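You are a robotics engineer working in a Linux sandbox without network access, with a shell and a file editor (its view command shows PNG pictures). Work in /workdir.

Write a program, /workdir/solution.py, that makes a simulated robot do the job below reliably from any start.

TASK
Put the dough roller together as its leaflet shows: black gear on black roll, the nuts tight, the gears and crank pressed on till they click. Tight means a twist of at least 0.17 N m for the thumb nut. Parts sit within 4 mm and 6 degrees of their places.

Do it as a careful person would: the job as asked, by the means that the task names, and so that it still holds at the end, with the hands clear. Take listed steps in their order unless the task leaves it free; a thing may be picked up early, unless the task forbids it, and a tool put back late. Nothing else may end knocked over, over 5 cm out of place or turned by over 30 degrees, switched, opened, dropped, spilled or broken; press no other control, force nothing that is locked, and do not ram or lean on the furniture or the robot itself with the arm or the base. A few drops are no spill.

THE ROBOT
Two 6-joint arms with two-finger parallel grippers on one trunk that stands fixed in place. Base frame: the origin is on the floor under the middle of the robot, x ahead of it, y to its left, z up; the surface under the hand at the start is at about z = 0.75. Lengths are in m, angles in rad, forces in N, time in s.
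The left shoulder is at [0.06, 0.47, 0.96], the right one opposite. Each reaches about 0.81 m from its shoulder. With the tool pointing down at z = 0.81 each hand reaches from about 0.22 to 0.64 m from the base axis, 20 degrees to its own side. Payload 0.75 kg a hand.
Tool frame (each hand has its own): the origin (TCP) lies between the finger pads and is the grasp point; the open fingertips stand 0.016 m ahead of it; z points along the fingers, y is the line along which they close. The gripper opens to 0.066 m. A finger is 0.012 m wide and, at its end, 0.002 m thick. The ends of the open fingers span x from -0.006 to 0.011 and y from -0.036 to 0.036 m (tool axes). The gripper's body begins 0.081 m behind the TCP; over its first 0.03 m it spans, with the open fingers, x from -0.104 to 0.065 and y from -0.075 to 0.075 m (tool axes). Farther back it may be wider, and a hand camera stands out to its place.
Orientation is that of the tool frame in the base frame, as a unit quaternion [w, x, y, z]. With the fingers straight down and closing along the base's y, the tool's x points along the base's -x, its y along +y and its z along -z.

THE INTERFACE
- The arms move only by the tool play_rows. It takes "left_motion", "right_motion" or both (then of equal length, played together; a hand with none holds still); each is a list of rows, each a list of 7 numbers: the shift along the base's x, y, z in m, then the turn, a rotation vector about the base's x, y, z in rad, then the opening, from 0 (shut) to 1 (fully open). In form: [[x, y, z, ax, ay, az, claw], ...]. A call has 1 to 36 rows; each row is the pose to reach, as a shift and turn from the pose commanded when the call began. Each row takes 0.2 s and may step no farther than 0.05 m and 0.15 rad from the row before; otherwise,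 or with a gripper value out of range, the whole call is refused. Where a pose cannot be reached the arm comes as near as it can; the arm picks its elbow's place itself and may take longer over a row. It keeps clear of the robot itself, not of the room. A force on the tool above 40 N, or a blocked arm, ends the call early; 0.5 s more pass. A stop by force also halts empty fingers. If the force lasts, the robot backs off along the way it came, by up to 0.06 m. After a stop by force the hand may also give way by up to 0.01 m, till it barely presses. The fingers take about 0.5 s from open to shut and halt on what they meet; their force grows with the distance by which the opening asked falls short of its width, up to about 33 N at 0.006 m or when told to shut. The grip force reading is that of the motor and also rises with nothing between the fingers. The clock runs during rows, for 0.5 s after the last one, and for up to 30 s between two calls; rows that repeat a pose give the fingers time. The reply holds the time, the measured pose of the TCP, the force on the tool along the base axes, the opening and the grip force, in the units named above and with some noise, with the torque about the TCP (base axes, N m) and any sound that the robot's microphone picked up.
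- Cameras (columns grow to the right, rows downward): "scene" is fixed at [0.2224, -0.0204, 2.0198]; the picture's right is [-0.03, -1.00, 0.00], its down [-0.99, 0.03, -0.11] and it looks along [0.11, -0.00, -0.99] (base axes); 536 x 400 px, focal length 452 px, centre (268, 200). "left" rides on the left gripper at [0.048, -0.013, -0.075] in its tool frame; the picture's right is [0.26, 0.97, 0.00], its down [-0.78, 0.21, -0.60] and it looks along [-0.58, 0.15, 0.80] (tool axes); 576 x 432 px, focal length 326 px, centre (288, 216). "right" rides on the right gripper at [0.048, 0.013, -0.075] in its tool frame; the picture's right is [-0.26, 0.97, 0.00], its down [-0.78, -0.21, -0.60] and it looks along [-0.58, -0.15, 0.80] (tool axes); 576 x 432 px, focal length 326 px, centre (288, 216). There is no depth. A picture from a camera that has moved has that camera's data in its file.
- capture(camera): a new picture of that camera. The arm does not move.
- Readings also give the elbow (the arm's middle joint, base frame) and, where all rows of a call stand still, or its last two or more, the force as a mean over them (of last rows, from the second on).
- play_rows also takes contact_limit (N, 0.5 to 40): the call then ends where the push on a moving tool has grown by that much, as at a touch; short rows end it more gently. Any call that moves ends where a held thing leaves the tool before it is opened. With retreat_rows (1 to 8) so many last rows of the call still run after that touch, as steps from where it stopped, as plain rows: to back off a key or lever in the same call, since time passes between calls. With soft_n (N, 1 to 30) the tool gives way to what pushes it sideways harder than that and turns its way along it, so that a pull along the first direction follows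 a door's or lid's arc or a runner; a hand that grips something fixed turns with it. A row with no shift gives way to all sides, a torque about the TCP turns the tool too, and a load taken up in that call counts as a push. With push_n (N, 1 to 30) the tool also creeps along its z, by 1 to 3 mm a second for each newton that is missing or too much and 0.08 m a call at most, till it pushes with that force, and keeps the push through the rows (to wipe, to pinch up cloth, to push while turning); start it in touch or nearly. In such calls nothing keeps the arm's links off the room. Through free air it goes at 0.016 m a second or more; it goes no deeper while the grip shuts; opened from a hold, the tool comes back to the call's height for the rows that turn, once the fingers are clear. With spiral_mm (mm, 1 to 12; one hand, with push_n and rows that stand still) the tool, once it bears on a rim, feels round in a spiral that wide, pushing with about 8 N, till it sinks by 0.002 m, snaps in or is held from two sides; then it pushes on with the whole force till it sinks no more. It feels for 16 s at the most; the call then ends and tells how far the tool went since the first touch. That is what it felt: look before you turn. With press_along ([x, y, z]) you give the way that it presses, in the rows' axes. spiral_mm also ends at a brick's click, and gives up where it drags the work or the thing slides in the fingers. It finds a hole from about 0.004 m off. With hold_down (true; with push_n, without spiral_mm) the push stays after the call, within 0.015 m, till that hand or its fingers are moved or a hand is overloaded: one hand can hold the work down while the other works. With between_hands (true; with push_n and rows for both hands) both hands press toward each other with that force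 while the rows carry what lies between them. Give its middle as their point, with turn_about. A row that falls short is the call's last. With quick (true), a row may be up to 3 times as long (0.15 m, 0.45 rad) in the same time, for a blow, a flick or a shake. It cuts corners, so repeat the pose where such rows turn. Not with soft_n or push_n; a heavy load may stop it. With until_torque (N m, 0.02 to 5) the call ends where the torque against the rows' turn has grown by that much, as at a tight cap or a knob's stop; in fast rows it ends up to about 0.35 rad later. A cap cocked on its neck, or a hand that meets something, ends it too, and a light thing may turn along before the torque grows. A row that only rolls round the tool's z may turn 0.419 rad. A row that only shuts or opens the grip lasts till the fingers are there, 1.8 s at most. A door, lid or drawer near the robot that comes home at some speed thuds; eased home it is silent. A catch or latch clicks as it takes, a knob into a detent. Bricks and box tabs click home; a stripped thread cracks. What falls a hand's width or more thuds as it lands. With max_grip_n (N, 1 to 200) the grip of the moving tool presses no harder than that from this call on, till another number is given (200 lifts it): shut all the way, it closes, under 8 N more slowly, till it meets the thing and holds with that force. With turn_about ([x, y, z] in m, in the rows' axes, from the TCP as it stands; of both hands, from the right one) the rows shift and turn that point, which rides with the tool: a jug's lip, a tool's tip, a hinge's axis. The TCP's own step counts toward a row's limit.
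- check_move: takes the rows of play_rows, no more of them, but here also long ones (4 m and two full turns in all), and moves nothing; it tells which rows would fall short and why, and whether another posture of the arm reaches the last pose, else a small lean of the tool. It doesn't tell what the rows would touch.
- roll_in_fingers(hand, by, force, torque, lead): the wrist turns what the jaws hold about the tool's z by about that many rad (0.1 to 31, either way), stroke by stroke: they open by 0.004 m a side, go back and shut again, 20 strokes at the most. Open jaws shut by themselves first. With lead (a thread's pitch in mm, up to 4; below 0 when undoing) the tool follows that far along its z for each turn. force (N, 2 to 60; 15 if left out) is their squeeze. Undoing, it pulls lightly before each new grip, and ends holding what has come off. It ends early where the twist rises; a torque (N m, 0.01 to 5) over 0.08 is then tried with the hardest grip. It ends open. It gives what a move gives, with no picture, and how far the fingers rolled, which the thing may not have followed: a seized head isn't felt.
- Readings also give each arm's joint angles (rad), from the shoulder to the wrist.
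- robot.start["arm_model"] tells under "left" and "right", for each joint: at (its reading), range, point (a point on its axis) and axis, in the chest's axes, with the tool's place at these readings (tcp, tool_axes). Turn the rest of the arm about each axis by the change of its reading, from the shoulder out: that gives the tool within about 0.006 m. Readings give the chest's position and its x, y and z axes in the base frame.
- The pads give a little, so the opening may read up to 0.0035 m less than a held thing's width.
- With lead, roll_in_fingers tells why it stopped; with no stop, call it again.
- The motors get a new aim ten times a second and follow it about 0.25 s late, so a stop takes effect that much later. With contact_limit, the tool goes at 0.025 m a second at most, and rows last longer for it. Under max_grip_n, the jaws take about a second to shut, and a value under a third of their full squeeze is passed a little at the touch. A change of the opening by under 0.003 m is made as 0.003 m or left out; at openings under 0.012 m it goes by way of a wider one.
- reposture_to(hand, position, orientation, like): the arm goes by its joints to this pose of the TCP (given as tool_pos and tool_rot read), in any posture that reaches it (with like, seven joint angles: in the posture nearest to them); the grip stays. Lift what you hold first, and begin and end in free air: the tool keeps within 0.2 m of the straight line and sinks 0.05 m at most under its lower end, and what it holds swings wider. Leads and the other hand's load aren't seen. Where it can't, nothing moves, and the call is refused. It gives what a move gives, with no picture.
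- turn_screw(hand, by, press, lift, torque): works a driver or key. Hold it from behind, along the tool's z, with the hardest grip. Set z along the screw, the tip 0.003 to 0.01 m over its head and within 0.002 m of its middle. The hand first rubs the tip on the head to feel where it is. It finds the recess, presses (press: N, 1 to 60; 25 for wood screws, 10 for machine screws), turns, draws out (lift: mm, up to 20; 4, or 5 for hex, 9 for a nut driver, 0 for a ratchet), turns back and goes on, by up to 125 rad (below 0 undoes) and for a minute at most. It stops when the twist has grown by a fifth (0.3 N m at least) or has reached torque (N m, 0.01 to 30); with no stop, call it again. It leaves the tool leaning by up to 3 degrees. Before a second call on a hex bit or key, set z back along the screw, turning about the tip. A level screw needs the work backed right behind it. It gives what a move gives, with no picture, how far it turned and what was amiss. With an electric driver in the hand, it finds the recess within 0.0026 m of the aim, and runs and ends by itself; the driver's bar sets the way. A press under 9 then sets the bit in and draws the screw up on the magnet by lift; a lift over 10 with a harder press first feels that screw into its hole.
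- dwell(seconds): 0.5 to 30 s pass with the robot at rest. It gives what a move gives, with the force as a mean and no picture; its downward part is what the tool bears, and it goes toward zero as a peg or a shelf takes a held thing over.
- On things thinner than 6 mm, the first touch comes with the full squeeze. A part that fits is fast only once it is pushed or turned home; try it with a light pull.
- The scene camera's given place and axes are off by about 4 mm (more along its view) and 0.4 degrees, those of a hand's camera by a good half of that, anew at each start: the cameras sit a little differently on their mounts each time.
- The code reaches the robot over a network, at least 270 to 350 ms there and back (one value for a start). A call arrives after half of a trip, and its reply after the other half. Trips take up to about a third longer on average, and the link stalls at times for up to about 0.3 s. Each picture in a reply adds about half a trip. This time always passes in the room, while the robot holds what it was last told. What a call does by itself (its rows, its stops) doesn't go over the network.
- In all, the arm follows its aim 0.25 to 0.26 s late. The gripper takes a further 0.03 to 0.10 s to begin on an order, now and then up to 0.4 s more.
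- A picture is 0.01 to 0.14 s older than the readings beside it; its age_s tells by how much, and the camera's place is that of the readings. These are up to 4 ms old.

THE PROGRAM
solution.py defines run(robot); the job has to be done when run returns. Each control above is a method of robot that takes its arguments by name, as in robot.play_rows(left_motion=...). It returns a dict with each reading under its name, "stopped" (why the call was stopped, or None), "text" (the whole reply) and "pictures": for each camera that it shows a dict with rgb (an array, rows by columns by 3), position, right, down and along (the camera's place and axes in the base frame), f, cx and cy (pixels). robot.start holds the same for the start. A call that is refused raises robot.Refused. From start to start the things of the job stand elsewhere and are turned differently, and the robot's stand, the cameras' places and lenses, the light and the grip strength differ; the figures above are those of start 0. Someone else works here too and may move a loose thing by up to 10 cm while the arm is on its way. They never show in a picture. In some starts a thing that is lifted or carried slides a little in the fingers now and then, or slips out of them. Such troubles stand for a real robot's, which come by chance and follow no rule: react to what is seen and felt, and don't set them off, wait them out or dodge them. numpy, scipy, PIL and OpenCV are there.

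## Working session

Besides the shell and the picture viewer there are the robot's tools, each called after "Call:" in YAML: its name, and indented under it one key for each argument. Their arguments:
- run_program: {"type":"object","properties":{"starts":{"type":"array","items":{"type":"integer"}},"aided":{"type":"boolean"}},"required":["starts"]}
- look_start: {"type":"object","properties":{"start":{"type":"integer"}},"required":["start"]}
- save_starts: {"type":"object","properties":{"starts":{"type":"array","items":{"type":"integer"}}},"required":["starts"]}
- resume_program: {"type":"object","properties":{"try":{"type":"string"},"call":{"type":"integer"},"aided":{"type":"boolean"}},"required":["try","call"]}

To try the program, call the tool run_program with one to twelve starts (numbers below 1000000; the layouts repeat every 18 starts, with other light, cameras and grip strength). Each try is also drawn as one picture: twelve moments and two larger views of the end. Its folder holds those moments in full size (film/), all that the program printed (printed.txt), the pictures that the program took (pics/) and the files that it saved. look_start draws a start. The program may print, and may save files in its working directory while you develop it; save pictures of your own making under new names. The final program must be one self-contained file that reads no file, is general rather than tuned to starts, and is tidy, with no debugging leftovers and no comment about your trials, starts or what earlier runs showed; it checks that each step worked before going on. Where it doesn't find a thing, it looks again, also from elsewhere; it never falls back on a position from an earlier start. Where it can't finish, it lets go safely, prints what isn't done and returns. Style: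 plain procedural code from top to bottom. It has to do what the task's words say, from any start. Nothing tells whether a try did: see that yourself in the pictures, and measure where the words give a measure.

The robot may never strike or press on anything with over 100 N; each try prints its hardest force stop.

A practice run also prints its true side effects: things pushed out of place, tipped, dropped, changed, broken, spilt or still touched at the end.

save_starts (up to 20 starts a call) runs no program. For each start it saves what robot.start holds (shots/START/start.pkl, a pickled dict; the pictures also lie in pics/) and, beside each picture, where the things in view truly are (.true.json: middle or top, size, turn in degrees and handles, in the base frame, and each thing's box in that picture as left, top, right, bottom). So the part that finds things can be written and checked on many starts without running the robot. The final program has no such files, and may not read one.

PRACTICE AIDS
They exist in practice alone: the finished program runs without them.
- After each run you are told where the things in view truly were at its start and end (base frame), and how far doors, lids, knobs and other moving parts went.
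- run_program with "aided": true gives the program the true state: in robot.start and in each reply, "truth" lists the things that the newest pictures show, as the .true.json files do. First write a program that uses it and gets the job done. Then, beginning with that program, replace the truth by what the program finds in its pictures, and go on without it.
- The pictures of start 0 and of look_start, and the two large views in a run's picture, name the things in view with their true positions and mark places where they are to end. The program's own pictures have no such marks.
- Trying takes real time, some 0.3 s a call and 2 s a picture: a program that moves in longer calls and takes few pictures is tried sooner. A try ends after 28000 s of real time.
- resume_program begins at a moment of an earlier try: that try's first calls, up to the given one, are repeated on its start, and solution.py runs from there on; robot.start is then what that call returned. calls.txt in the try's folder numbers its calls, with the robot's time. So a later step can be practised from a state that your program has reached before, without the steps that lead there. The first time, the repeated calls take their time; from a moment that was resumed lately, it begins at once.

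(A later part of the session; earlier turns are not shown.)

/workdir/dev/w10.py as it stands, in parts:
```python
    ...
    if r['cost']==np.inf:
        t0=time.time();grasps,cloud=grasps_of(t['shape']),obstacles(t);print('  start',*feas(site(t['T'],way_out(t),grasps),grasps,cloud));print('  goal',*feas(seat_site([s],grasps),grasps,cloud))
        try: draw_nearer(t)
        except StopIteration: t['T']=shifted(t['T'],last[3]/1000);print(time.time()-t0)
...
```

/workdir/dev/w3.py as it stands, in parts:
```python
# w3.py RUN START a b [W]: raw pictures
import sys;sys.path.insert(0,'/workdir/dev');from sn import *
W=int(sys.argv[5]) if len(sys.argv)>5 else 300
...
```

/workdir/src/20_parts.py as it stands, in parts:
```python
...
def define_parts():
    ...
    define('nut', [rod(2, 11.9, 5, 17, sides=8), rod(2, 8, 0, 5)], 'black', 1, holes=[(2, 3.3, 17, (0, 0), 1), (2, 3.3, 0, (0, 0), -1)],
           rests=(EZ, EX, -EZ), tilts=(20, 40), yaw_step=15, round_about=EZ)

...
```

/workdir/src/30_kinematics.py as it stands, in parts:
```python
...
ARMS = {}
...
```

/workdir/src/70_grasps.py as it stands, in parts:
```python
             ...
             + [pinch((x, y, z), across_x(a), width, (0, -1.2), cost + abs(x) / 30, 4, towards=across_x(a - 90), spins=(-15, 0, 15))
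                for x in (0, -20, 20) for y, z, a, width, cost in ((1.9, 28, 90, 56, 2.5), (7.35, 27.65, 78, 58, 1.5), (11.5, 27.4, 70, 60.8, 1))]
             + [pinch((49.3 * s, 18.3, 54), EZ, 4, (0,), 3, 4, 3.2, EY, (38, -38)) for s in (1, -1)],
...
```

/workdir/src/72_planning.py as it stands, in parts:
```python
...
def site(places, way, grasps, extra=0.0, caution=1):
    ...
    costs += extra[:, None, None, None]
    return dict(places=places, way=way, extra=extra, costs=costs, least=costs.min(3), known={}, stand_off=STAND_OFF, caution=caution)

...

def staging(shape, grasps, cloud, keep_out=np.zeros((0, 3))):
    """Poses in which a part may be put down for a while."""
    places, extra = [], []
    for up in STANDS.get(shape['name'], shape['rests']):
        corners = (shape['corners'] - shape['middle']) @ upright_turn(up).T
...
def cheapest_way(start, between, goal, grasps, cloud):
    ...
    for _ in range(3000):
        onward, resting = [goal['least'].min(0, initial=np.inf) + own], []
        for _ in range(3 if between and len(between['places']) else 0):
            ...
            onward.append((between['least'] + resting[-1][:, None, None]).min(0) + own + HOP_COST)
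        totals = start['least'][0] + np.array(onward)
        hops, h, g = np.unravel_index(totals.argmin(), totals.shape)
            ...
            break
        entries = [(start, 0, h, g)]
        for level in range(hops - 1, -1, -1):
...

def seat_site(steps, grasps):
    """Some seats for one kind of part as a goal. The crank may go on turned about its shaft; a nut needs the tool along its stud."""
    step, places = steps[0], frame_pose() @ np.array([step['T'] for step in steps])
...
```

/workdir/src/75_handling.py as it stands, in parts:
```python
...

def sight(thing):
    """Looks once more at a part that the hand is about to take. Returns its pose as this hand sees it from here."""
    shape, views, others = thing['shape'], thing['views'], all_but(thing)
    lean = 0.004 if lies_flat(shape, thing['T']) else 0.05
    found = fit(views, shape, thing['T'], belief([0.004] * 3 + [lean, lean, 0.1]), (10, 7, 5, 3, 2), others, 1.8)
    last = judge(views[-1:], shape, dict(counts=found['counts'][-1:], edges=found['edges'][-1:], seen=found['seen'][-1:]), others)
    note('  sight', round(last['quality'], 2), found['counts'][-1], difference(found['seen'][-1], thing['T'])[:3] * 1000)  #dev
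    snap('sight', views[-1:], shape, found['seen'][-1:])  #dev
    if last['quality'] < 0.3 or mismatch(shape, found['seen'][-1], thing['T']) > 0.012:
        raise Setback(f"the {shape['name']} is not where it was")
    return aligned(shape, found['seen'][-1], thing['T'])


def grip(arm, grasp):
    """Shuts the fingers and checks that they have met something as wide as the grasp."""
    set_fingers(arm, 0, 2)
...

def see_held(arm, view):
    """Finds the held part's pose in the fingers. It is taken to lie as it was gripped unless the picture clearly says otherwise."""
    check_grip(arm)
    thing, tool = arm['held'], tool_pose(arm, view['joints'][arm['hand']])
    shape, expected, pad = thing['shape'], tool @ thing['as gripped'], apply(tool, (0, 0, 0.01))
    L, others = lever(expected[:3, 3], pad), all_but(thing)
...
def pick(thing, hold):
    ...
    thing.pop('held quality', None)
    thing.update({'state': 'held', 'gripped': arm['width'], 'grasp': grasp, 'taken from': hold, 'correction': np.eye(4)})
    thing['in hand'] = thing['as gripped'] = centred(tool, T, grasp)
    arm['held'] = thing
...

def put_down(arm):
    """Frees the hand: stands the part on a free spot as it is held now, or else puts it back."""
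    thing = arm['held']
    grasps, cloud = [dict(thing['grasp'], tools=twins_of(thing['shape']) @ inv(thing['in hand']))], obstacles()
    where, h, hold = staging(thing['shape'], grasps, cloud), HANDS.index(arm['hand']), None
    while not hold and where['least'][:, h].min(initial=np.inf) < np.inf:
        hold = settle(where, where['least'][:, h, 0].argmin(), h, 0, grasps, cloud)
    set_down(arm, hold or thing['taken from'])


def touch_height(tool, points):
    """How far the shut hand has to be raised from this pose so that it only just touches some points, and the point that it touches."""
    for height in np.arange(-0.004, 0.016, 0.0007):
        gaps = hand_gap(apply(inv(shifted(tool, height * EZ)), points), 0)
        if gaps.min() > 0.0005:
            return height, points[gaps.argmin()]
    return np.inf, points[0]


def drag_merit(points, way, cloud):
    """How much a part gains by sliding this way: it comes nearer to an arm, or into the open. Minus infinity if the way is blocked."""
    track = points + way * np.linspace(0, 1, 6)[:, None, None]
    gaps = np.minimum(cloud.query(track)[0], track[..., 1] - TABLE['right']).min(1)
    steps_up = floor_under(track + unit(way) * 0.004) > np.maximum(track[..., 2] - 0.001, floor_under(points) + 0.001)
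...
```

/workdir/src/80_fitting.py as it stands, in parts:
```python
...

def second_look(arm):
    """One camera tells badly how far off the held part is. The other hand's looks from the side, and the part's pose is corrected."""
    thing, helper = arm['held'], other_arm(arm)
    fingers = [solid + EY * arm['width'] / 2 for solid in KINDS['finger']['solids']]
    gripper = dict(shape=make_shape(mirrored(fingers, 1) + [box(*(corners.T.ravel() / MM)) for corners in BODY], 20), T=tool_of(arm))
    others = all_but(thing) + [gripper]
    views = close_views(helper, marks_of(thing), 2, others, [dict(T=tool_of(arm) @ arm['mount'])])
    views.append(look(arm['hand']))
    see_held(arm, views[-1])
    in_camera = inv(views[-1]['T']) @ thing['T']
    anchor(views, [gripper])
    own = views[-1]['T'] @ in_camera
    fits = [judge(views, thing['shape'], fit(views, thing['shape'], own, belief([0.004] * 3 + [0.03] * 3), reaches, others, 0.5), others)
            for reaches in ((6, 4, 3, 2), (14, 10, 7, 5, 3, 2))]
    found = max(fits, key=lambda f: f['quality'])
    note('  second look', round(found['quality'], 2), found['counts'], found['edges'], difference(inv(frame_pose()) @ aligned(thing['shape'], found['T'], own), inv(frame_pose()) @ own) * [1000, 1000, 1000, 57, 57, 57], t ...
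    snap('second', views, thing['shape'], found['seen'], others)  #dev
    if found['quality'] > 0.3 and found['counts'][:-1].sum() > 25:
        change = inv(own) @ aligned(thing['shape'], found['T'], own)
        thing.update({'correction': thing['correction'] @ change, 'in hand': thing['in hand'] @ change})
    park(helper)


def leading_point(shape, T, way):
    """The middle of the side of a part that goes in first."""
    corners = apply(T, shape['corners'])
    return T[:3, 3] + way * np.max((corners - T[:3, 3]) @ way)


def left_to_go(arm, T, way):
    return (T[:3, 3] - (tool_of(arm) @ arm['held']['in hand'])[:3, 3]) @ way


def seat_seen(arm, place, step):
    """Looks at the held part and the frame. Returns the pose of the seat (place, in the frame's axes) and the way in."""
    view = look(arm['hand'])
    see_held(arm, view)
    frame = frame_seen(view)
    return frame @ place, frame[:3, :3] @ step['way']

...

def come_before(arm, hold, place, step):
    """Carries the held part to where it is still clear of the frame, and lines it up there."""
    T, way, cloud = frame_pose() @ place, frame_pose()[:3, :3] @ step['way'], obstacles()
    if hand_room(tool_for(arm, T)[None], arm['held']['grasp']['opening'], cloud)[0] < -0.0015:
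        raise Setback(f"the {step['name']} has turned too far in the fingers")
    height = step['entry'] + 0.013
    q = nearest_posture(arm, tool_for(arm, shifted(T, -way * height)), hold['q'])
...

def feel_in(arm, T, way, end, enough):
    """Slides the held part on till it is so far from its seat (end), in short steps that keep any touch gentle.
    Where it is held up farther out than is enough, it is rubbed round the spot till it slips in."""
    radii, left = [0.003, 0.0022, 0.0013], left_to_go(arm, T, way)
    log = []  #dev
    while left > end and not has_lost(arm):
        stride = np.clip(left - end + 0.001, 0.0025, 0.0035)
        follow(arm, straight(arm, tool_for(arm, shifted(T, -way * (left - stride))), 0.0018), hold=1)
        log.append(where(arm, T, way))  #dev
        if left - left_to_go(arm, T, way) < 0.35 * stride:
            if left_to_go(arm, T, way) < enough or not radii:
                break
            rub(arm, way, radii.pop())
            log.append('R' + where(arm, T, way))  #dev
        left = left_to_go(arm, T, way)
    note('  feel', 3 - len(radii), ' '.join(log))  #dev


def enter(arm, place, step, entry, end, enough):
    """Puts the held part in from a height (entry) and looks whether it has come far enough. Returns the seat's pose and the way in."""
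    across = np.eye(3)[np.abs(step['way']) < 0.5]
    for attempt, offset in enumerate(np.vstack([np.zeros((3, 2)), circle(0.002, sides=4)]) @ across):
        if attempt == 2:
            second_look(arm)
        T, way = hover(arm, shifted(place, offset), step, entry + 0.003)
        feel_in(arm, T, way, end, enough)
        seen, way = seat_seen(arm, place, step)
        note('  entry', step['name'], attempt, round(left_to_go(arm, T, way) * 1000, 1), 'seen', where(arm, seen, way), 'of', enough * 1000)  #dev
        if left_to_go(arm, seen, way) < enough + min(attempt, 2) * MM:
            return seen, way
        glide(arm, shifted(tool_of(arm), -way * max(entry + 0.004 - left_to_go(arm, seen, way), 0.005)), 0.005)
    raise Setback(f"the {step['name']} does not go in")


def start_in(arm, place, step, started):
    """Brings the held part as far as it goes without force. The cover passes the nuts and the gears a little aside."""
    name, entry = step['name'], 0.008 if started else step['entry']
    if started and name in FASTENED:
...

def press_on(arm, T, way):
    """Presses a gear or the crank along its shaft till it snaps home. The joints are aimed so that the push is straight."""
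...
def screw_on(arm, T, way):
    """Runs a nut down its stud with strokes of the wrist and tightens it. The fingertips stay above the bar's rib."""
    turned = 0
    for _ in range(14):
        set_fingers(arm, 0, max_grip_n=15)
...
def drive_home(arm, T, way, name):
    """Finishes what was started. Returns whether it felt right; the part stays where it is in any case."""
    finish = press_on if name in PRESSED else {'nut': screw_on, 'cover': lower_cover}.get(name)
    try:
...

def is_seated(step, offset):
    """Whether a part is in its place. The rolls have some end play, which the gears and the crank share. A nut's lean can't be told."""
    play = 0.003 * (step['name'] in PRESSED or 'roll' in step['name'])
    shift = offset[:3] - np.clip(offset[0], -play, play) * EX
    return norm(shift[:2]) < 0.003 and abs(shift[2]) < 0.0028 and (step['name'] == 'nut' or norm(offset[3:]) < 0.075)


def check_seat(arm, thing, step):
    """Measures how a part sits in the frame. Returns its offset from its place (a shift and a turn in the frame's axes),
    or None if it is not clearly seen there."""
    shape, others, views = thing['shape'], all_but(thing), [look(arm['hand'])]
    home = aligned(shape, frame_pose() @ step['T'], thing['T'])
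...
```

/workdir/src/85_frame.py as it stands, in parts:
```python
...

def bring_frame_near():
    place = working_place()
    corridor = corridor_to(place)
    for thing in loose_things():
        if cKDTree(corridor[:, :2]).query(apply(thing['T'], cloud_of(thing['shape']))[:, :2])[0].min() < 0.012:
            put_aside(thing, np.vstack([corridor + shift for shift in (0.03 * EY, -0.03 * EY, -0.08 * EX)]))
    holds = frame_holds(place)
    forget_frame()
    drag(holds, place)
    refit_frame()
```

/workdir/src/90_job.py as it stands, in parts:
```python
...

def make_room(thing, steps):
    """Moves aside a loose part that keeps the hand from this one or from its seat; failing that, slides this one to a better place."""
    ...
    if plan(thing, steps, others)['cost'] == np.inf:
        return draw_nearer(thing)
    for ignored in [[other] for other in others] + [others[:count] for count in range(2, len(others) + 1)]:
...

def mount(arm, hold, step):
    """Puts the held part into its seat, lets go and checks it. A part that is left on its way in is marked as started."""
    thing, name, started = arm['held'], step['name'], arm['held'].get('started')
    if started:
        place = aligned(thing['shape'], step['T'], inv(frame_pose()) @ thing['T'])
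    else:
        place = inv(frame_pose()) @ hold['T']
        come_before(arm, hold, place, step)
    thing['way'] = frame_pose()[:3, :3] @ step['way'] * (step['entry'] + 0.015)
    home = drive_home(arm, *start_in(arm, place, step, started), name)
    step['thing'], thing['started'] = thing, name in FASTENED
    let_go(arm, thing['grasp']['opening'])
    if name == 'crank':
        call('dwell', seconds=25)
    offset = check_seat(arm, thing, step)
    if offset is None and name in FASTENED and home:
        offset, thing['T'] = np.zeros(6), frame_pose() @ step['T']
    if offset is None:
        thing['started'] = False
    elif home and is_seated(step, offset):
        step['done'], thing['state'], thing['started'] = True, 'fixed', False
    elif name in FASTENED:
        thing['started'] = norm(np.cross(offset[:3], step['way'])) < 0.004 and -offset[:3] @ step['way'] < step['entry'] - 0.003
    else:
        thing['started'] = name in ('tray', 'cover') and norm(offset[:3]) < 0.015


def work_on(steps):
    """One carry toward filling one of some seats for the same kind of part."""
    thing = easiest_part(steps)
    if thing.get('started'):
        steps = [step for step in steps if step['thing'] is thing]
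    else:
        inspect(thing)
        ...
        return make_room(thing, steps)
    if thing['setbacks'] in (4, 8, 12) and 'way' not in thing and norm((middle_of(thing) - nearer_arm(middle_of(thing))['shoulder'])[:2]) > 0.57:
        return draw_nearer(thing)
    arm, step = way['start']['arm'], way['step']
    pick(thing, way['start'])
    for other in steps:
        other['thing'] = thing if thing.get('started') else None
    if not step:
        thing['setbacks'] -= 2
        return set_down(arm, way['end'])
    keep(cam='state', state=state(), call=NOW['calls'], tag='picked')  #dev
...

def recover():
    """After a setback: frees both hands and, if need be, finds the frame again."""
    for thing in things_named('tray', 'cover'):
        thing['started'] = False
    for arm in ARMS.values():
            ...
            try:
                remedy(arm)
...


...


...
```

View /workdir/pics/m.png

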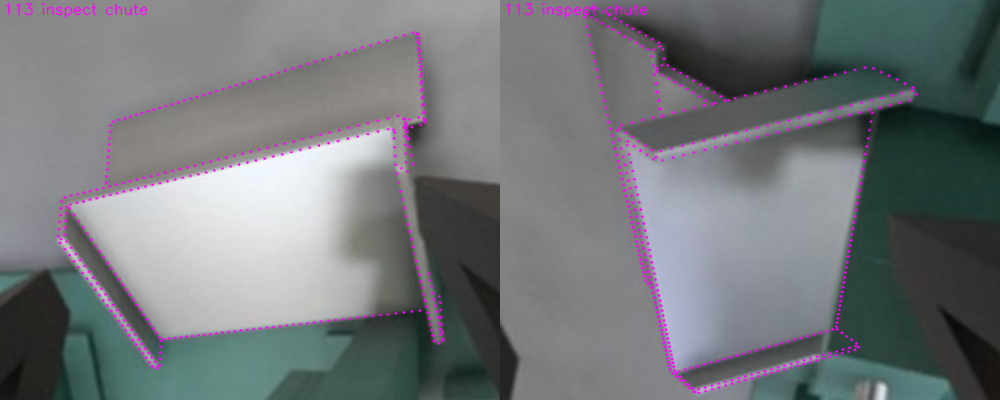

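```bash
cd /workdir && cp -r src bak/src_c12a && cat > /tmp/e1.py <<'EOF'
import sys;sys.path.insert(0,'/workdir/dev');from ed import *
# parts
sub('20',"rests=(EZ, EX, -EZ), tilts=(20, 40), yaw_step=15, round_about=EZ)","rests=(EZ, EX, -EZ, (5, 0, 4.2)), tilts=(20,), yaw_step=15, round_about=EZ)")
# grasps
sub('70',"((1.9, 28, 90, 56, 2.5), (7.35, 27.65, 78, 58, 1.5), (11.5, 27.4, 70, 60.8, 1))","((7.35, 27.65, 78, 58, 1.5), (11.5, 27.4, 70, 60.8, 1))")
# planning
sub('72','''def staging(shape, grasps, cloud, keep_out=np.zeros((0, 3))):
    """Poses in which a part may be put down for a while."""
    places, extra = [], []
    for up in STANDS.get(shape['name'], shape['rests']):''','''def staging(shape, grasps, cloud, keep_out=np.zeros((0, 3)), ups=None):
    """Poses in which a part may be put down for a while: those in which it stands firmly, or with the given directions up."""
    places, extra = [], []
    for up in STANDS.get(shape['name'], shape['rests']) if ups is None else ups:''')
sub('72',"totals = start['least'][0] + np.array(onward)","totals = start['least'].min(0) + np.array(onward)")
sub('72',"entries = [(start, 0, h, g)]","entries = [(start, start['least'][:, h, g].argmin(), h, g)]")
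fn('72','seat_site','''
def is_along_stud(grasp):
    return grasp['tools'][0][2, 2] < -0.99


def seat_site(thing, steps, grasps):
    """Some seats for one kind of part as a goal. The crank may go on turned about its shaft.
    A nut that is held askew can only be set on its stud, to be taken anew from above."""
    step, places = steps[0], frame_pose() @ np.array([step['T'] for step in steps])
    way = frame_pose()[:3, :3] @ step['way']
    if step['name'] == 'crank':
        angles = np.radians(np.arange(-120, 121, 15))
        return site(places @ poses(np.zeros(3), turns(0, angles)), way * (step['entry'] + 0.015), grasps, 0.5 * np.abs(angles))
    goal = site(places, way * (step['entry'] + 0.015), grasps)
    if step['name'] == 'guard':
        goal['stand_off'] = 0.4 * STAND_OFF
    if step['name'] == 'nut':
        goal['surcharge'] = np.where([is_along_stud(grasp) for grasp in grasps], 0, np.inf if thing.get('started') else HOP_COST - 0.5)
    return goal
''')
sub('72',"known={}, stand_off=STAND_OFF, caution=caution)","known={}, stand_off=STAND_OFF, caution=caution, surcharge=0)")
sub('72',"onward, resting = [goal['least'].min(0, initial=np.inf) + own], []","onward, resting = [goal['least'].min(0, initial=np.inf) + goal['surcharge'] + own], []")
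sub('72',"seat_site(steps, grasps)\n    cost","seat_site(thing, steps, grasps)\n    cost")
# handling
fn('75','sight','''
def sight(thing):
    """Looks once more at a part that the hand is about to take. Returns its pose as this hand sees it from here."""
    shape, views, others = thing['shape'], thing['views'], all_but(thing)
    if thing.get('started') and shape['name'] == 'tray':
        return frame_seen(views[-1]) @ inv(frame_pose()) @ thing['T']
    lean = 0.004 if lies_flat(shape, thing['T']) else 0.05
    found = fit(views, shape, thing['T'], belief([0.004] * 3 + [lean, lean, 0.1]), (10, 7, 5, 3, 2), others, 1.8)
    last = judge(views[-1:], shape, dict(counts=found['counts'][-1:], edges=found['edges'][-1:], seen=found['seen'][-1:]), others)
    note('  sight', round(last['quality'], 2), found['counts'][-1], difference(found['seen'][-1], thing['T'])[:3] * 1000)  #dev
    snap('sight', views[-1:], shape, found['seen'][-1:])  #dev
    if last['quality'] < 0.3 or mismatch(shape, found['seen'][-1], thing['T']) > 0.012:
        raise Setback(f"the {shape['name']} is not where it was")
    return aligned(shape, found['seen'][-1], thing['T'])
''')
sub('75','''def see_held(arm, view):
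    """Finds the held part's pose in the fingers. It is taken to lie as it was gripped unless the picture clearly says otherwise."""
    check_grip(arm)
    thing, tool = arm['held'], tool_pose(arm, view['joints'][arm['hand']])
''','''def is_blinded(arm):
    """The held tray fills the picture of the hand's camera with bare metal."""
    return arm['held']['shape']['name'] == 'tray'


def see_held(arm, view):
    """Finds the held part's pose in the fingers. It is taken to lie as it was gripped unless the picture clearly says otherwise."""
    check_grip(arm)
    thing, tool = arm['held'], tool_pose(arm, view['joints'][arm['hand']])
    if is_blinded(arm):
        thing['T'] = tool @ thing['in hand']
        return
''')
sub('75',"""    thing.update({'state': 'held', 'gripped': arm['width'], 'grasp': grasp, 'taken from': hold, 'correction': np.eye(4)})
""","""    thing.update({'state': 'held', 'gripped': arm['width'], 'grasp': grasp, 'correction': np.eye(4)})
    thing.setdefault('first place', hold['T'])
""")
fn('75','put_down','''
def put_down(arm):
    """Frees the hand: stands the part on a free spot, puts a roll back on its rack or, failing all else, lays the part down as it hangs."""
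    thing, cloud, h = arm['held'], obstacles(), HANDS.index(arm['hand'])
    shape = thing['shape']
    grasps = [dict(thing['grasp'], tools=twins_of(shape) @ inv(thing['in hand']))]
    hanging = unit(np.vstack([-EZ, np.c_[circle(0.6, sides=4), -np.ones(4)]]) @ thing['in hand'][:3, :3])
    for ups in (None, shape['rests'], hanging):
        on_rack = 'roll' in shape['name'] and ups is not hanging
        where = site(thing['first place'], -0.045 * EZ, grasps) if on_rack else staging(shape, grasps, cloud, ups=ups)
        for _ in range(3):
            hold = None
            while not hold and where['least'][:, h].min(initial=np.inf) < np.inf:
                hold = settle(where, where['least'][:, h, 0].argmin(), h, 0, grasps, cloud)
            if not hold:
                break
            try:
                return set_down(arm, hold)
            except Setback:
                if not arm['held']:
                    return
                where['least'][norm(where['places'][:, :3, 3] - hold['T'][:3, 3]) < 0.03] = np.inf
''')
fn('75','touch_height','')
fn('75','drag_merit','')
fn('75','draw_nearer','')
open('/workdir/src/77_pushing.py','w').write('''

# ---------------------------------------------------------------- pushing a part to where it can be gripped

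SHUT = dict(opening=0, width=0)


def shut_hand_at(arm, tip):
    """A random pose of the shut hand with its tip at a spot, leaning outward as a far reach needs it."""
    out = tip - arm['shoulder']
    R = turns(2, np.arctan2(out[1], out[0]) + RNG.normal(0, 0.3)) @ turns(1, np.pi - RNG.uniform(0, 1.05)) @ turns(2, np.pi * RNG.integers(2))
    return pose(tip - R @ (0.003, 0, TIP), R)


def first_touch(tool, points, way):
    """How far along a way from this pose the shut hand is when it first touches some points, and the point that it touches."""
    distances = np.arange(-0.04, 0.02, 0.001)
    gaps = hand_gap(apply(inv(tool), points) - distances[:, None, None] * (way @ tool[:3, :3]), 0)
    k = np.argmax(gaps.min(1) < 0.0005)
    return distances[k] if k else np.nan, points[gaps[k].argmin()]


def stroke(arm, thing, points, feet, way):
    """A random stroke of the shut hand that moves a part this way: from the side, which turns it too, or pressed on its top.
    Returns the hand's first and last pose, the part's poses on the way and how doubtful the stroke is; None if it is of no use."""
    tip, pressing = points[RNG.integers(len(points))], RNG.random() < 0.3
    tool, toward, side = shut_hand_at(arm, tip), -EZ if pressing else unit(way), np.cross(unit(way), EZ)
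    if tip[2] < floor_under(tip[None])[0] + 0.005 or not np.isfinite(postures(arm, tool)).any():
        return None
    near = nearby(points, tip[None], 0.045)
    distance, touch = first_touch(tool, near, toward)
    errors = np.array([side, -side] + ([unit(way), -unit(way)] if pressing else [0.6 * EZ, -0.6 * EZ])) * 0.004
    changes = np.array([first_touch(shifted(tool, error), near, toward)[0] for error in errors]) - distance
    if np.isnan(changes).any() or np.abs(changes[:2]).max() > 0.004 or changes.max() > 0.008:
        return None
    foot = touch + unit(way) * 0.6 * (touch[2] - floor_under(touch[None])[0])
    doubt = 150 * max(0.004 - cv2.pointPolygonTest(feet, tuple(foot[:2] / MM), True) * MM, 0) + 100 * np.abs(changes).mean() + 0.3 * pressing
    spread, track = 0.85 * feet.reshape(-1, 2).std(0) * MM, [thing['T']]
    for share in np.arange(6) / 6:
        lever_arm = (touch + share * way - apply(track[-1], thing['shape']['middle'])) * (1, 1, 0)
        spin = np.cross(lever_arm, way / 6) / (spread @ spread + lever_arm @ lever_arm)
        track.append(nudged(track[-1], np.r_[way / 6, spin * (not pressing)], touch + share * way))
    turned = norm(difference(track[-1], track[0])[3:])
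    tool = shifted(tool, toward * (distance + 0.006 * pressing))
    righting = np.cross(tool[:3, 2], -EZ) * 4 * max(-way @ unit(tip - arm['shoulder']), 0) * pressing
    if turned < 1:
        return dict(first=shifted(tool, -toward * 0.008 * (not pressing)), last=nudged(tool, np.r_[way, righting], touch), track=np.array(track),
                    doubt=doubt + 0.5 * turned + 8 * norm(way), back=-toward * 0.006, arm=arm)


def gain_of(track, points, cloud):
    """How much a part gains by sliding along a track: it comes nearer to an arm, or into the open. Minus infinity if the way is blocked."""
    placed = np.array([apply(T, points) for T in track])
    gaps = np.minimum(cloud.query(placed)[0], placed[..., 1] - TABLE['right']).min(1)
    ahead = placed + 0.004 * unit(placed[-1] - placed[0])
    steps_up = floor_under(ahead) > np.maximum(placed[..., 2] - 0.001, floor_under(placed[0]) + 0.001)
    before, after = (max(min(norm((p.mean(0) - arm['shoulder'])[:2]) for arm in ARMS.values()), 0.52) for p in placed[[0, -1]])
    if gaps[1:].min() < min(gaps[0] - 0.0005, 0.006) or steps_up.any() or not on_table(placed[-1], 0.01).all() or after > max(before, 0.69):
        return -np.inf
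    return before - after + min(gaps[-1], 0.04) - min(gaps[0], 0.04)


def best_stroke(thing):
    """The stroke after which a part is easiest to pick up or, if it takes more than one, that with the most gain."""
    shape, cloud, strokes = thing['shape'], obstacles(thing), []
    own, tree = cloud_of(shape), cKDTree(cloud)
    points = apply(thing['T'], own)
    heights = points[:, 2] - floor_under(points)
    feet = cv2.convexHull((points[heights < heights.min() + 0.003, :2] / MM).astype(np.float32))
    for _ in range(5000):
        arm = ARMS[RNG.choice(HANDS)]
        option = stroke(arm, thing, points, feet, turns(2, RNG.uniform(0, 2 * np.pi))[0] * RNG.uniform(0.02, 0.075))
        gain = gain_of(option['track'], own[::3], tree) if option else -np.inf
        if gain > -np.inf:
            q, end = (stance(arm, option[end], SHUT, -0.035 * EZ, cloud, 0.003)[1] for end in ('first', 'last'))
            if q is not None and end is not None and np.abs(q - end).max() < 1.2:
                strokes.append(dict(option, q=q, doubt=option['doubt'] - 20 * gain))
        if len(strokes) == 150:
            break
    if not strokes:
        raise Setback(f"no way to take hold of the {shape['name']}")
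    grasps, doubts = grasps_of(shape), np.array([option['doubt'] for option in strokes])
    ends = site([option['track'][-1] for option in strokes], -0.045 * EZ, grasps, doubts)
    cost, holds = cheapest_way(ends, None, staging(shape, grasps, cloud), grasps, cloud)
    note('  strokes', len(strokes), 'cost', round(float(cost), 1), holds and (holds[0]['grasp']['point'] * 1000, round(doubts[holds[0]['place']], 1)))  #dev
    return strokes[holds[0]['place'] if holds else doubts.argmin()]


def push_free(thing):
    """Slides or turns a part that can't be gripped as it lies."""
    best = best_stroke(thing)
    arm, first, last = best['arm'], best['first'], best['last']
    note('PUSH', thing['shape']['name'], arm['hand'], 'press' * int(best['back'][2] > 0), difference(best['track'][-1], thing['T']) * [1000, 1000, 1000, 57, 57, 57], first[:3, 2], apply(inv(thing['T']), apply(first, (0.003, 0, TIP))) * 1000)  #dev
    park(other_arm(arm))
    arm['claw'] = 0.0
    travel(arm, straight(arm, shifted(first, 0.035 * EZ), 0.02, best['q'])[-1])
    glide(arm, shifted(first, 0.004 * EZ + 1.5 * best['back'][2] * EZ), 0.008, 0.002)
    for tool, step in ((first, 0.003), (last, 0.004), (shifted(last, best['back']), 0.004), (shifted(last, best['back'] + 0.03 * EZ), 0.008)):
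        follow(arm, straight(arm, tool, step))
        note('  pushing', difference(tool_of(arm), tool)[:3] * 1000, felt(arm))  #dev
    thing.update(T=best['track'][-1], views=[])
''')
sub('85',"return draw_nearer(thing)","return push_free(thing)")
sub('90',"return draw_nearer(thing)","return push_free(thing)",0)
EOF
python3 /tmp/e1.py && cat build.sh && cat dev/t8.py && cat dev/w10.py
```

```text
#!/bin/bash
# ./build.sh [dev script]  -> solution.py
cd /workdir; if [ -n "$1" ]; then cat src/*.py dev/hooks.py "$@" > solution.py; else cat src/*.py | grep -v '#dev$' > solution.py; fi; python3 -m py_compile solution.py && wc -l solution.py
exec(open('dev/lib.py').read())
def world(n):
    set_up_arms(pickle.load(open(f'shots/{n}/start.pkl','rb')));THINGS.clear()
    for a,T in pickle.load(open(f'dev/things{n}.pkl','rb')): THINGS.append(dict(shape=KINDS[a],T=T,state='fixed' if a in('frame','leaflet') or 'board' in a else 'loose'))
    V,F=calibrated(n) if 0 else (0,0)
    TABLE.update(near=[apply(t['T'],t['shape']['corners'])[:,0].min() for t in things_named('rack board','gear board')][0]-0.035,right=-0.69)
    for t in THINGS[4:]: t['T']=settled(t['shape'],t['T'])
def aside(t):
    cells,ti=free_spots(t['shape']['radius'],obstacles(t),np.vstack([corridor_to(frame_pose())]));t['T']=settled(t['shape'],shifted(t['T'],(cells[3]-middle_of(t))*(1,1,0)))
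    c=apply(t['T'],t['shape']['corners']);t['T']=shifted(t['T'],-EZ*(c[:,2]-floor_under(c)).min())
def desc(h): 
    z=h['tool'][:3,2];return f"{h['arm']['hand'][0]}{[p['point'] is h['grasp']['point'] for p in PINCHES[nm]].index(True)}:{np.degrees(np.arccos(-z[2])):.0f}"
if __name__=='__main__':
  for n in map(int,sys.argv[1:]):
    world(n);t0=time.time();P=working_place();nm='frame'
    try: hs=frame_holds(P);o=[(h['grasp']['point']*1000).round().tolist()+[round(h['cost'],1)] for h in hs]
    except Setback as e: o=e
    C=corridor_to(P);tree=cKDTree(C[:,:2])
    blk=[t for t in THINGS if t['state']=='loose' and tree.query(apply(t['T'],t['shape']['corners'])[:,:2])[0].min()<0.015]
    print(n,'near',TABLE['near'].round(3),frame_pose()[:2,3]*1000,P[:2,3]*1000,np.degrees(np.arctan2(P[1,0],P[0,0])).round(),o,[t['shape']['name'] for t in blk],round(time.time()-t0,1))
    things_named('frame')[0]['T']=P
    for t in blk: aside(t)
    out=''
    for s in STEPS:
        nm=s['name'];c=[t for t in things_named(nm) if t['state']=='loose'];t0=time.time()
        if not c: continue
        t=c[0];out+=f' {nm[:5]}'
        for hop in range(4):
            r=plan(t,[s])
            if r['cost']==np.inf: out+=' NONE';break
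            out+=f' {desc(r["start"])}>{desc(r["end"])[1:].split(":")[1]}';t['T']=r['end']['T']
            if r['step']: break
        out+=f' ({time.time()-t0:.0f});' if time.time()-t0>2 else ';'
        t['T']=frame_pose()@s['T'];t['state']='fixed'
    print(out,flush=True)
exec(open('dev/t9.py').read().split("if __name__=='__main__':\n  n=int")[0])
L=[l for l in stream(18,9) if 'state' in l and l.get('call',1e9)<=1198];enter_state(L[-1]);s=STEPS[15];nm='guard'
t=things_named(nm)[0]
for k in (12,13,14):
    o=things_named(STEPS[k]['name'])[0];o['T']=frame_pose()@STEPS[k]['T'];STEPS[k]['thing']=o;o['state']='fixed'
NOW=dict(calls=0)
def park(a): raise StopIteration
def desc(h): 
    z=h['tool'][:3,2];return f"{h['arm']['hand'][0]}{[p['point'] is h['grasp']['point'] for p in PINCHES[nm]].index(True)}:{np.degrees(np.arccos(-z[2])):.0f}"
last=[]
def note(*a): print(*a);last[:]=a
for _ in range(5):
    t0=time.time();r=plan(t,[s]);print(middle_of(t),r['cost'],r['cost']<np.inf and (desc(r['start']),desc(r['end'])),round(time.time()-t0,1))
    if r['cost']==np.inf:
        t0=time.time();grasps,cloud=grasps_of(t['shape']),obstacles(t);print('  start',*feas(site(t['T'],way_out(t),grasps),grasps,cloud));print('  goal',*feas(seat_site([s],grasps),grasps,cloud))
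        try: draw_nearer(t)
        except StopIteration: t['T']=shifted(t['T'],last[3]/1000);print(time.time()-t0)
    elif r['step']: break
    else: t['T']=r['end']['T']
```

```bash
cd /workdir && cat > /tmp/e2.py <<'EOF'
import sys;sys.path.insert(0,'/workdir/dev');from ed import *
sub('77',"""        spin = np.cross(lever_arm, way / 6) / (spread @ spread + lever_arm @ lever_arm)
        track.append(nudged(track[-1], np.r_[way / 6, spin * (not pressing)], touch + share * way))""","""        swing = np.cross(lever_arm, way / 6) / (spread @ spread + lever_arm @ lever_arm)
        track.append(nudged(track[-1], np.r_[way / 6, swing * (not pressing)], touch + share * way))""")
fn('80','second_look','''
def second_look(arm):
    """One camera tells badly how the held part lies. The other hand's looks from the side, and the part's pose is corrected."""
    thing, helper, tool = arm['held'], other_arm(arm), tool_of(arm)
    shape, blinded, pad = thing['shape'], is_blinded(arm), apply(tool, (0, 0, 0.01))
    fingers = [solid + EY * arm['width'] / 2 for solid in KINDS['finger']['solids']]
    gripper = dict(shape=make_shape(mirrored(fingers, 1) + [box(*(corners.T.ravel() / MM)) for corners in BODY], 20), T=tool)
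    others = all_but(thing) + [gripper]
    views = close_views(helper, marks_of(thing), 2 + blinded, others, [] if blinded else [dict(T=tool @ arm['mount'])])
    park(helper)
    view = look(arm['hand'])
    see_held(arm, view)
    in_camera, count = inv(view['T']) @ thing['T'], len(views)
    views += [] if blinded else [view]
    if not count:
        return
    anchor(views, [gripper])
    own = view['T'] @ in_camera

    def fitted(T, reaches):
        return judge(views, shape, fit(views, shape, T, belief([0.004] * 3 + [0.03] * 3), reaches, others, 0.5), others)
    found = max([fitted(own, reaches) for reaches in ((6, 4, 3, 2), (14, 10, 7, 5, 3, 2))], key=lambda f: f['quality'])
    changes = [np.r_[0, 0, 0, angle * tool[:3, 1]] for angle in (0.12, -0.12, 0.25, -0.25, 0.4, -0.4, 0.55, -0.55)]
    changes += [np.r_[tool[:3, [0, 2]] @ slide, 0, 0, 0] for slide in circle(0.006, sides=6)]
    slid = max([fitted(nudged(own, change, pad), (14, 10, 7, 5, 3, 2)) for change in changes], key=lambda f: f['quality'])
    note('  second look', round(found['quality'], 2), round(slid['quality'], 2), found['counts'], found['edges'], *[difference(inv(frame_pose()) @ aligned(shape, f['T'], own), inv(frame_pose()) @ own) * [1000, 1000, 1000, 57, 57, 57] for f in (found, slid)], truth_error(shape, found['T']))  #dev
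    found = slid if slid['quality'] > found['quality'] + 0.04 else found
    snap('second', views, shape, found['seen'], others)  #dev
    if found['quality'] > 0.3 and found['counts'][:count].sum() > 25:
        T = aligned(shape, found['T'], own)
        thing['in hand'] = thing['in hand'] @ inv(own) @ T
        if mismatch(shape, T, own) < 0.004:
            thing['correction'] = thing['correction'] @ inv(own) @ T
        else:
            thing.update({'as gripped': thing['in hand'], 'correction': np.eye(4)})
''')
sub('80',"""    frame = frame_seen(view)
    return frame @ place""","""    frame = frame_pose() if is_blinded(arm) else frame_seen(view)
    return frame @ place""")
sub('80','''def come_before(arm, hold, place, step):
    """Carries the held part to where it is still clear of the frame, and lines it up there."""
    T, way, cloud = frame_pose() @ place, frame_pose()[:3, :3] @ step['way'], obstacles()
    if hand_room(tool_for(arm, T)[None], arm['held']['grasp']['opening'], cloud)[0] < -0.0015:
        raise Setback(f"the {step['name']} has turned too far in the fingers")
''','''def check_hold(arm, place):
    """Makes sure that the hand will have room at the seat, with the part as it now lies in the fingers."""
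    if hand_room(tool_for(arm, frame_pose() @ place)[None], arm['held']['grasp']['opening'], obstacles())[0] < -0.0015:
        raise Setback(f"the {arm['held']['shape']['name']} has turned too far in the fingers")


def come_before(arm, hold, place, step):
    """Carries the held part to where it is still clear of the frame, and lines it up there."""
    T, way, cloud = frame_pose() @ place, frame_pose()[:3, :3] @ step['way'], obstacles()
    check_hold(arm, place)
''')
fn('80','feel_in','''
def feel_in(arm, T, way, end, enough):
    """Slides the held part on till it is so far from its seat (end), in short steps that keep any touch gentle.
    Where it is held up farther out than is enough, it is rubbed round the spot till it slips in."""
    radii, lead, left, rubbed_at = [], 0, left_to_go(arm, T, way), np.inf
    log = []  #dev
    while left > end and not has_lost(arm):
        stride = np.clip(left - end + 0.001, 0.0025, 0.0035)
        follow(arm, straight(arm, tool_for(arm, shifted(T, -way * (left - stride - lead))), 0.0018), hold=1)
        gone = left - left_to_go(arm, T, way)
        lead = np.clip(lead + 0.5 * (stride - gone), -0.002, 0.002)
        log.append(where(arm, T, way))  #dev
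        if gone < 0.35 * stride:
            if left < rubbed_at - 0.004:
                radii, rubbed_at = [0.003, 0.0022, 0.0013], left
            if left - gone < enough or not radii:
                break
            rub(arm, way, radii.pop())
            lead /= 2
            log.append('R' + where(arm, T, way))  #dev
        left = left_to_go(arm, T, way)
    note('  feel', ' '.join(log))  #dev
''')
fn('80','enter','''
def enter(arm, place, step, entry, end, enough):
    """Puts the held part in from a height (entry) and looks whether it has come far enough. Returns the seat's pose and the way in."""
    across = np.eye(3)[np.abs(step['way']) < 0.5]
    for attempt, offset in enumerate(np.vstack([np.zeros((3, 2)), circle(0.002, sides=4)]) @ across):
        if is_blinded(arm) and attempt == 0:
            hover(arm, place, step, entry + 0.006, 1.5 * MM)
        if is_blinded(arm) or attempt in (1, 2, 5):
            second_look(arm)
            check_hold(arm, place)
        T, way = hover(arm, shifted(place, offset), step, entry + 0.003)
        feel_in(arm, T, way, end, enough)
        seen, way = seat_seen(arm, place, step)
        note('  entry', step['name'], attempt, round(left_to_go(arm, T, way) * 1000, 1), 'seen', where(arm, seen, way), 'of', enough * 1000)  #dev
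        if left_to_go(arm, seen, way) < enough + min(attempt, 2) * MM:
            return seen, way
        glide(arm, shifted(tool_of(arm), -way * max(entry + 0.004 - left_to_go(arm, seen, way), 0.005)), 0.005)
    raise Setback(f"the {step['name']} does not go in")
''')
sub('80','''def press_on(arm, T, way):''','''def bed_in(arm, T, way):
    """Rubs the tray on the base, so that it drops between the ridges that hold it."""
    rub(arm, way, 0.0025)
    note('  bedded', where(arm, T, way))  #dev
    return True


def press_on(arm, T, way):''')
sub('80',"""{'nut': screw_on, 'cover': lower_cover}.get(name)""","""{'nut': screw_on, 'cover': lower_cover, 'tray': bed_in}.get(name)""")
sub('80',"""    turned = 0
    for _ in range(14):""","""    if not is_along_stud(arm['held']['grasp']):
        return False
    turned = 0
    for _ in range(14):""")
fn('80','is_seated','''
def is_seated(step, offset):
    """Whether a part is in its place. The rolls have some end play, which the gears and the crank share; the tray has play too,
    but must lie flat. A nut's lean can't be told, and the crank turns freely."""
    name = step['name']
    play = 0.003 * (name in PRESSED or 'roll' in name)
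    shift = offset[:3] - np.clip(offset[0], -play, play) * EX
    if name == 'tray':
        return norm(shift[:2]) < 0.0042 and abs(shift[2]) < 0.002 and norm(offset[3:5]) < 0.02 and abs(offset[5]) < 0.075
    return norm(shift[:2]) < 0.003 and abs(shift[2]) < 0.0028 and (name == 'nut' or norm(offset[3 + (name == 'crank'):]) < 0.075)
''')
fn('90','mount','''
def mount(arm, hold, step):
    """Puts the held part into its seat, lets go and checks it. A part that is left on its way in is marked as started."""
    thing, name, started = arm['held'], step['name'], arm['held'].get('started')
    if started:
        place = aligned(thing['shape'], step['T'], inv(frame_pose()) @ thing['T'])
    else:
        place = inv(frame_pose()) @ hold['T']
        come_before(arm, hold, place, step)
    thing['way'] = frame_pose()[:3, :3] @ step['way'] * (step['entry'] + 0.015)
    home = drive_home(arm, *start_in(arm, place, step, started), name)
    step['thing'], thing['started'] = thing, name in FASTENED
    let_go(arm, thing['grasp']['opening'])
    if name == 'crank':
        call('dwell', seconds=25)
    offset = None if name in PRESSED and home else check_seat(arm, thing, step)
    if offset is None and name in FASTENED and home:
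        offset, thing['T'] = np.zeros(6), frame_pose() @ step['T']
    if offset is None:
        thing['started'] = False
    elif (home or name in PRESSED and started) and is_seated(step, offset):
        step['done'], thing['state'], thing['started'] = True, 'fixed', False
    elif name in FASTENED:
        thing['started'] = norm(np.cross(offset[:3], step['way'])) < 0.004 and -offset[:3] @ step['way'] < step['entry'] - 0.003
    else:
        thing['started'] = name in ('tray', 'cover') and norm(offset[:3]) < 0.015
''')
sub('90','''def make_room(thing, steps):''','''def lying_on(points, margin, *ignored):
    """The loose parts that come within a margin of some points."""
    tree = cKDTree(points)
    return [thing for thing in loose_things() if not thing.get('started') and all(thing is not other for other in ignored)
            and tree.query(apply(thing['T'], cloud_of(thing['shape']))[:, :points.shape[1]])[0].min() < margin]


def make_room(thing, steps):''')
sub('90','''    thing = easiest_part(steps)
    if thing.get('started'):''','''    thing = easiest_part(steps)
    for other in lying_on(apply(frame_pose() @ steps[0]['T'], cloud_of(thing['shape'])), 0.003, thing, *things_named(steps[0]['name']))[:1]:
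        return put_aside(other, apply(frame_pose(), FOOTPRINT))
    if thing.get('started'):''')
sub('90',"""    if thing['setbacks'] in (4, 8, 12) and 'way' not in thing and norm((middle_of(thing) - nearer_arm(middle_of(thing))['shoulder'])[:2]) > 0.57:
        return push_free(thing)
    arm, step = way['start']['arm'], way['step']
    pick(thing, way['start'])
""","""    if thing['setbacks'] % 3 == 0 and 'way' not in thing:
        return push_free(thing)
    arm, step = way['start']['arm'], way['step']
    pick(thing, way['start'])
    thing['setbacks'] = 0
""")
sub('90',"""        thing['setbacks'] -= 2
        return set_down""","""        way['start']['grasp']['cost'] += 0.2
        return set_down""")
fn('85','bring_frame_near','''
def bring_frame_near():
    """Clears one part out of the frame's way or, once that is done or can't be done, drags the frame."""
    place = working_place()
    corridor = corridor_to(place)
    for thing in lying_on(corridor[:, :2], 0.012):
        if apply(inv(frame_pose()), middle_of(thing))[1] < 0.06 and thing.get('in the way', 0) < 3:
            thing['in the way'] = thing.get('in the way', 0) + 1
            return put_aside(thing, np.vstack([corridor + shift for shift in (0.03 * EY, -0.03 * EY, -0.08 * EX)]))
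    holds = frame_holds(place)
    forget_frame()
    drag(holds, place)
    refit_frame()
''')
sub('90',"< 0.009, 5)","< 0.009, 12)")
fn('90','recover','''
def recover():
    """After a setback: frees both hands and, if need be, finds the frame again."""
    for thing in things_named('tray', 'cover'):
        thing['started'] = False
    for arm in ARMS.values():
        for remedy in (check_grip, withdraw, lambda arm: arm['held'] and put_down(arm)):
            try:
                remedy(arm)
            except Setback as setback:
                note('RECOVERY SETBACK', setback)  #dev
                continue
    if things_named('frame')[0].get('lost'):
        find_frame_again()
        things_named('frame')[0]['lost'] = False
''')
fn('90','keep_trying','''
def keep_trying(task, finished, attempts):
    """Repeats a task till it is finished, putting things right after each setback."""
    troubled = False
    for _ in range(attempts):
        try:
            if troubled:
                recover()
            if finished():
                break
            troubled = any(arm['held'] for arm in ARMS.values())
            if not troubled:
                task()
        except Setback as setback:
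            note('SETBACK', setback)  #dev
            troubled = True
    return finished()
''')
fn('90','run','''
def clear_hands():
    recover()
    for arm in ARMS.values():
        park(arm)


def run(robot):
    LINK['robot'] = robot
    set_up_arms(robot.start)
    try:
        get_ready()
        assemble()
        clear_hands()
    except Setback as setback:
        print(f'Stopped: {setback}.')
    missing = [step['name'] for step in STEPS if not step['done']]
    print('Not done: ' + ', '.join(missing) if missing else 'The dough roller is put together.')
''')
EOF
python3 /tmp/e2.py && python3 dev/lint.py; cat dev/lib.py | head -60; grep -n "def loose_things" -A3 src/*.py; grep -n "def aligned" -A22 src/*.py; grep -n "def mismatch" -A8 src/*.py
```

```text
unused local axis in prism
unused local axis in mirrored
unused local v in make_shape
unused local M in postures
unused local s in postures
unused local tool in finger_poses
unused local width in finger_poses
unused local P in arm_balls
unused local shares in arm_balls
unused local shape in fit
unused local others in fit
unused local thing in sightings_of
unused local least in sightings_of
unused local names in things_named
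unused local thing in all_but
unused local axis in resting_turns
unused local yaws in resting_turns
unused local around in best_views
unused local others in judge
unused local skin in refined
unused local width in hand_points
unused local shares in hand_points
unused local origin in play
unused local axis in spin
unused local others in close_views
unused local cloud in cheapest_way
unused local A in between_poses
unused local B in between_poses
unused local stops in drag
unused local before in forget_frame
unused local name in truths
unused local way in where
unused local robot in experiment
unused local ways in experiment
unused ['FORCE_SECOND', 'SNAPS', 'TRUTH', 'across_x', 'pic', 'run', 'sys', 'truths']
import sys,glob,time,pickle; sys.path.insert(0,'/workdir/dev')
for f in sorted(glob.glob('/workdir/src/*.py')): exec(compile(open(f).read(),f,'exec'))
from lg import load,grid
np.set_printoptions(precision=2,suppress=True,linewidth=170)
def show(view,items,sc=1,size=None,centre=None,others=(),cols=((255,0,255),(0,255,0),(0,200,255))):
    im=np.clip((view['image']/15.)**2-8,0,255);im=(255*(im/255)**0.8).astype(np.uint8)
    im[view['free']==0]=im[view['free']==0]*[1,0.8,0.8]
    if size is None: o=np.zeros(2);size=im.shape[1::-1]
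    else:
        if centre is None: centre=project(view,apply(items[0][1],items[0][0]['middle']))[0]
        o=np.array(centre)-np.array(size)/2
    im=cv2.warpAffine(im,np.array([[sc,0,-o[0]*sc],[0,sc,-o[1]*sc]]),(int(size[0]*sc),int(size[1]*sc)),flags=cv2.INTER_CUBIC)
    for it in items:
        sh,T=it[:2];idx=edges_in_view(view,sh,T,[t for t in others if t['T'] is not T])[0]
        if len(idx)==0: continue
        for p in (project(view,apply(T,sh['edge'][idx]))[0]-o)*sc: cv2.circle(im,tuple(int(x) for x in np.round(p*16)),int(8+3*min(sc,2)),cols[it[2] if len(it)>2 else 0],-1,cv2.LINE_AA,4)
    return im
def views11(n):
    L=load(f'/workdir/runs/011_start{n}/log.pkl');CASTS.clear();THINGS.clear();set_up_arms(L[0]['start']);return L
def view_of(l):
    take_readings(l['read']);return make_view(l['cam'],l['pic'])
def calibrated(n):
    L=views11(n);c,s,T=pickle.load(open(f'/workdir/dev/cal{n}.pkl','rb'));SCENE_CALIBRATION[:]=s
    for h in c: ARMS[h]['calibration'],ARMS[h]['mount']=c[h]
    V=[view_of(l) for l in L[1:]]
    for v,l in zip(V,L[1:]): v['tag']=l['tag'];v['l']=l
    return V,T
def rect(V,T,lo,hi,z,sc=2,step=20):
    # best-view mosaic on plane z of frame T (mm); picture right=+x, up=+y
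    a=np.arange(lo[0],hi[0],1/sc);b=np.arange(hi[1],lo[1],-1/sc)
    P=apply(T,np.insert(np.stack(np.meshgrid(a,b),-1),2,z,axis=2)*MM);best=np.zeros(P.shape[:2]);out=np.zeros(P.shape,np.uint8)
    for v in V:
        uv,d=project(v,P);r=v['T'][:3,3]-P;w=in_sight(v,P)*v['f']/norm(r)*unit(r)[...,2]**4
        im=pixels(v['image'],uv);out[w>best]=im[w>best];best=np.maximum(best,w)
    out=(255*(np.clip((out/15.)**2-8,0,255)/255)**0.8).astype(np.uint8)
    for x in np.arange(np.ceil(lo[0]/step)*step,hi[0],step):
        for y in np.arange(np.ceil(lo[1]/step)*step,hi[1],step): cv2.circle(out,(int((x-lo[0])*sc),int((hi[1]-y)*sc)),1,(255,0,255),-1)
        if x%(2*step)==0: cv2.putText(out,f'{x:.0f}',(int((x-lo[0])*sc)-10,out.shape[0]-3),0,0.35,(0,0,255),1,cv2.LINE_AA)
    for y in np.arange(np.ceil(lo[1]/step)*step,hi[1],step):
        if y%(2*step)==0: cv2.putText(out,f'{y:.0f}',(1,int((hi[1]-y)*sc)+4),0,0.35,(0,0,255),1,cv2.LINE_AA)
    return out
def flat(x,y,yaw=-90,z=0.75): return pose((x,y,z),turn(EZ*np.radians(yaw)))
from sn import stream
def enter_state(l):
    s=l['state'];SCENE_CALIBRATION[:]=s['scene'];TABLE.update(s['table']);CASTS.clear();CASTS.update(s['casts']);THINGS.clear()
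    for t in s['things']: THINGS.append(dict(t,shape=KINDS[t['name']],views=[]))
    for h,a in s['arms'].items():
        ARMS[h]=dict(a);ARMS[h]['held']=next((t for t,k in zip(THINGS,s['held'][h]) if k),None)
    for step,k in zip(STEPS,s.get('steps',[])): step['thing']=None if k is None else THINGS[k]
    for step,k in zip(STEPS,s.get('done',[])): step['done']=k
def view_at(l):
    enter_state(l);return make_view(l['cam'],dict(l['pic'],rgb=cv2.imdecode(l['pic']['rgb'],1)))
def note(*a): print(*a) if LOUD[0] else None
LOUD=[1]
def snap(*a): pass
def truth_error(*a): return ''
src/50_finding.py:14:def loose_things():
src/50_finding.py-15-    return [thing for thing in THINGS if thing['state'] == 'loose']
src/50_finding.py-16-
src/50_finding.py-17-
src/40_vision.py:222:def aligned(shape, T, like):
src/40_vision.py-223-    """Of the poses that look the same as T, the one nearest to like."""
src/40_vision.py-224-    if shape['round_about'] is not None:
src/40_vision.py-225-        a, b = like[:3, :3] @ shape['round_about'], T[:3, :3] @ shape['round_about']
src/40_vision.py-226-        axis = np.cross(a, b)
src/40_vision.py-227-        return pose(T[:3, 3], turn(unit(axis + 1e-9 * like[:3, 1]) * np.arctan2(norm(axis), a @ b)) @ like[:3, :3])
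src/40_vision.py-228-    if shape['twofold'] and np.sum(T[:3, :2] * like[:3, :2]) < 0:
src/40_vision.py-229-        return T @ np.diag([-1, -1, 1, 1])
src/40_vision.py-230-    return T
src/40_vision.py-231-
src/40_vision.py-232-
src/40_vision.py-233-def mismatch(shape, T, other):
src/40_vision.py-234-    """How far the shape's corners lie apart between two poses, at the most."""
src/40_vision.py-235-    return norm(apply(aligned(shape, T, other), shape['corners']) - apply(other, shape['corners'])).max()
src/40_vision.py-236-
src/40_vision.py-237-
src/40_vision.py-238-# ---------------------------------------------------------------- fitting a shape's edges to pictures
src/40_vision.py-239-
src/40_vision.py-240-def edges_in_view(view, shape, T, others):
src/40_vision.py-241-    eye = apply(inv(T), view['T'][:3, 3])
src/40_vision.py-242-    index, outline = visible_edges(shape, eye)
src/40_vision.py-243-    keep = unblocked(view, apply(T, shape['edge'][index]), others)
src/40_vision.py-244-    keep &= norm(np.cross(shape['tangent'][index], unit(eye - shape['edge'][index]))) > 0.25
src/40_vision.py:233:def mismatch(shape, T, other):
src/40_vision.py-234-    """How far the shape's corners lie apart between two poses, at the most."""
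src/40_vision.py-235-    return norm(apply(aligned(shape, T, other), shape['corners']) - apply(other, shape['corners'])).max()
src/40_vision.py-236-
src/40_vision.py-237-
src/40_vision.py-238-# ---------------------------------------------------------------- fitting a shape's edges to pictures
src/40_vision.py-239-
src/40_vision.py-240-def edges_in_view(view, shape, T, others):
src/40_vision.py-241-    eye = apply(inv(T), view['T'][:3, 3])
```

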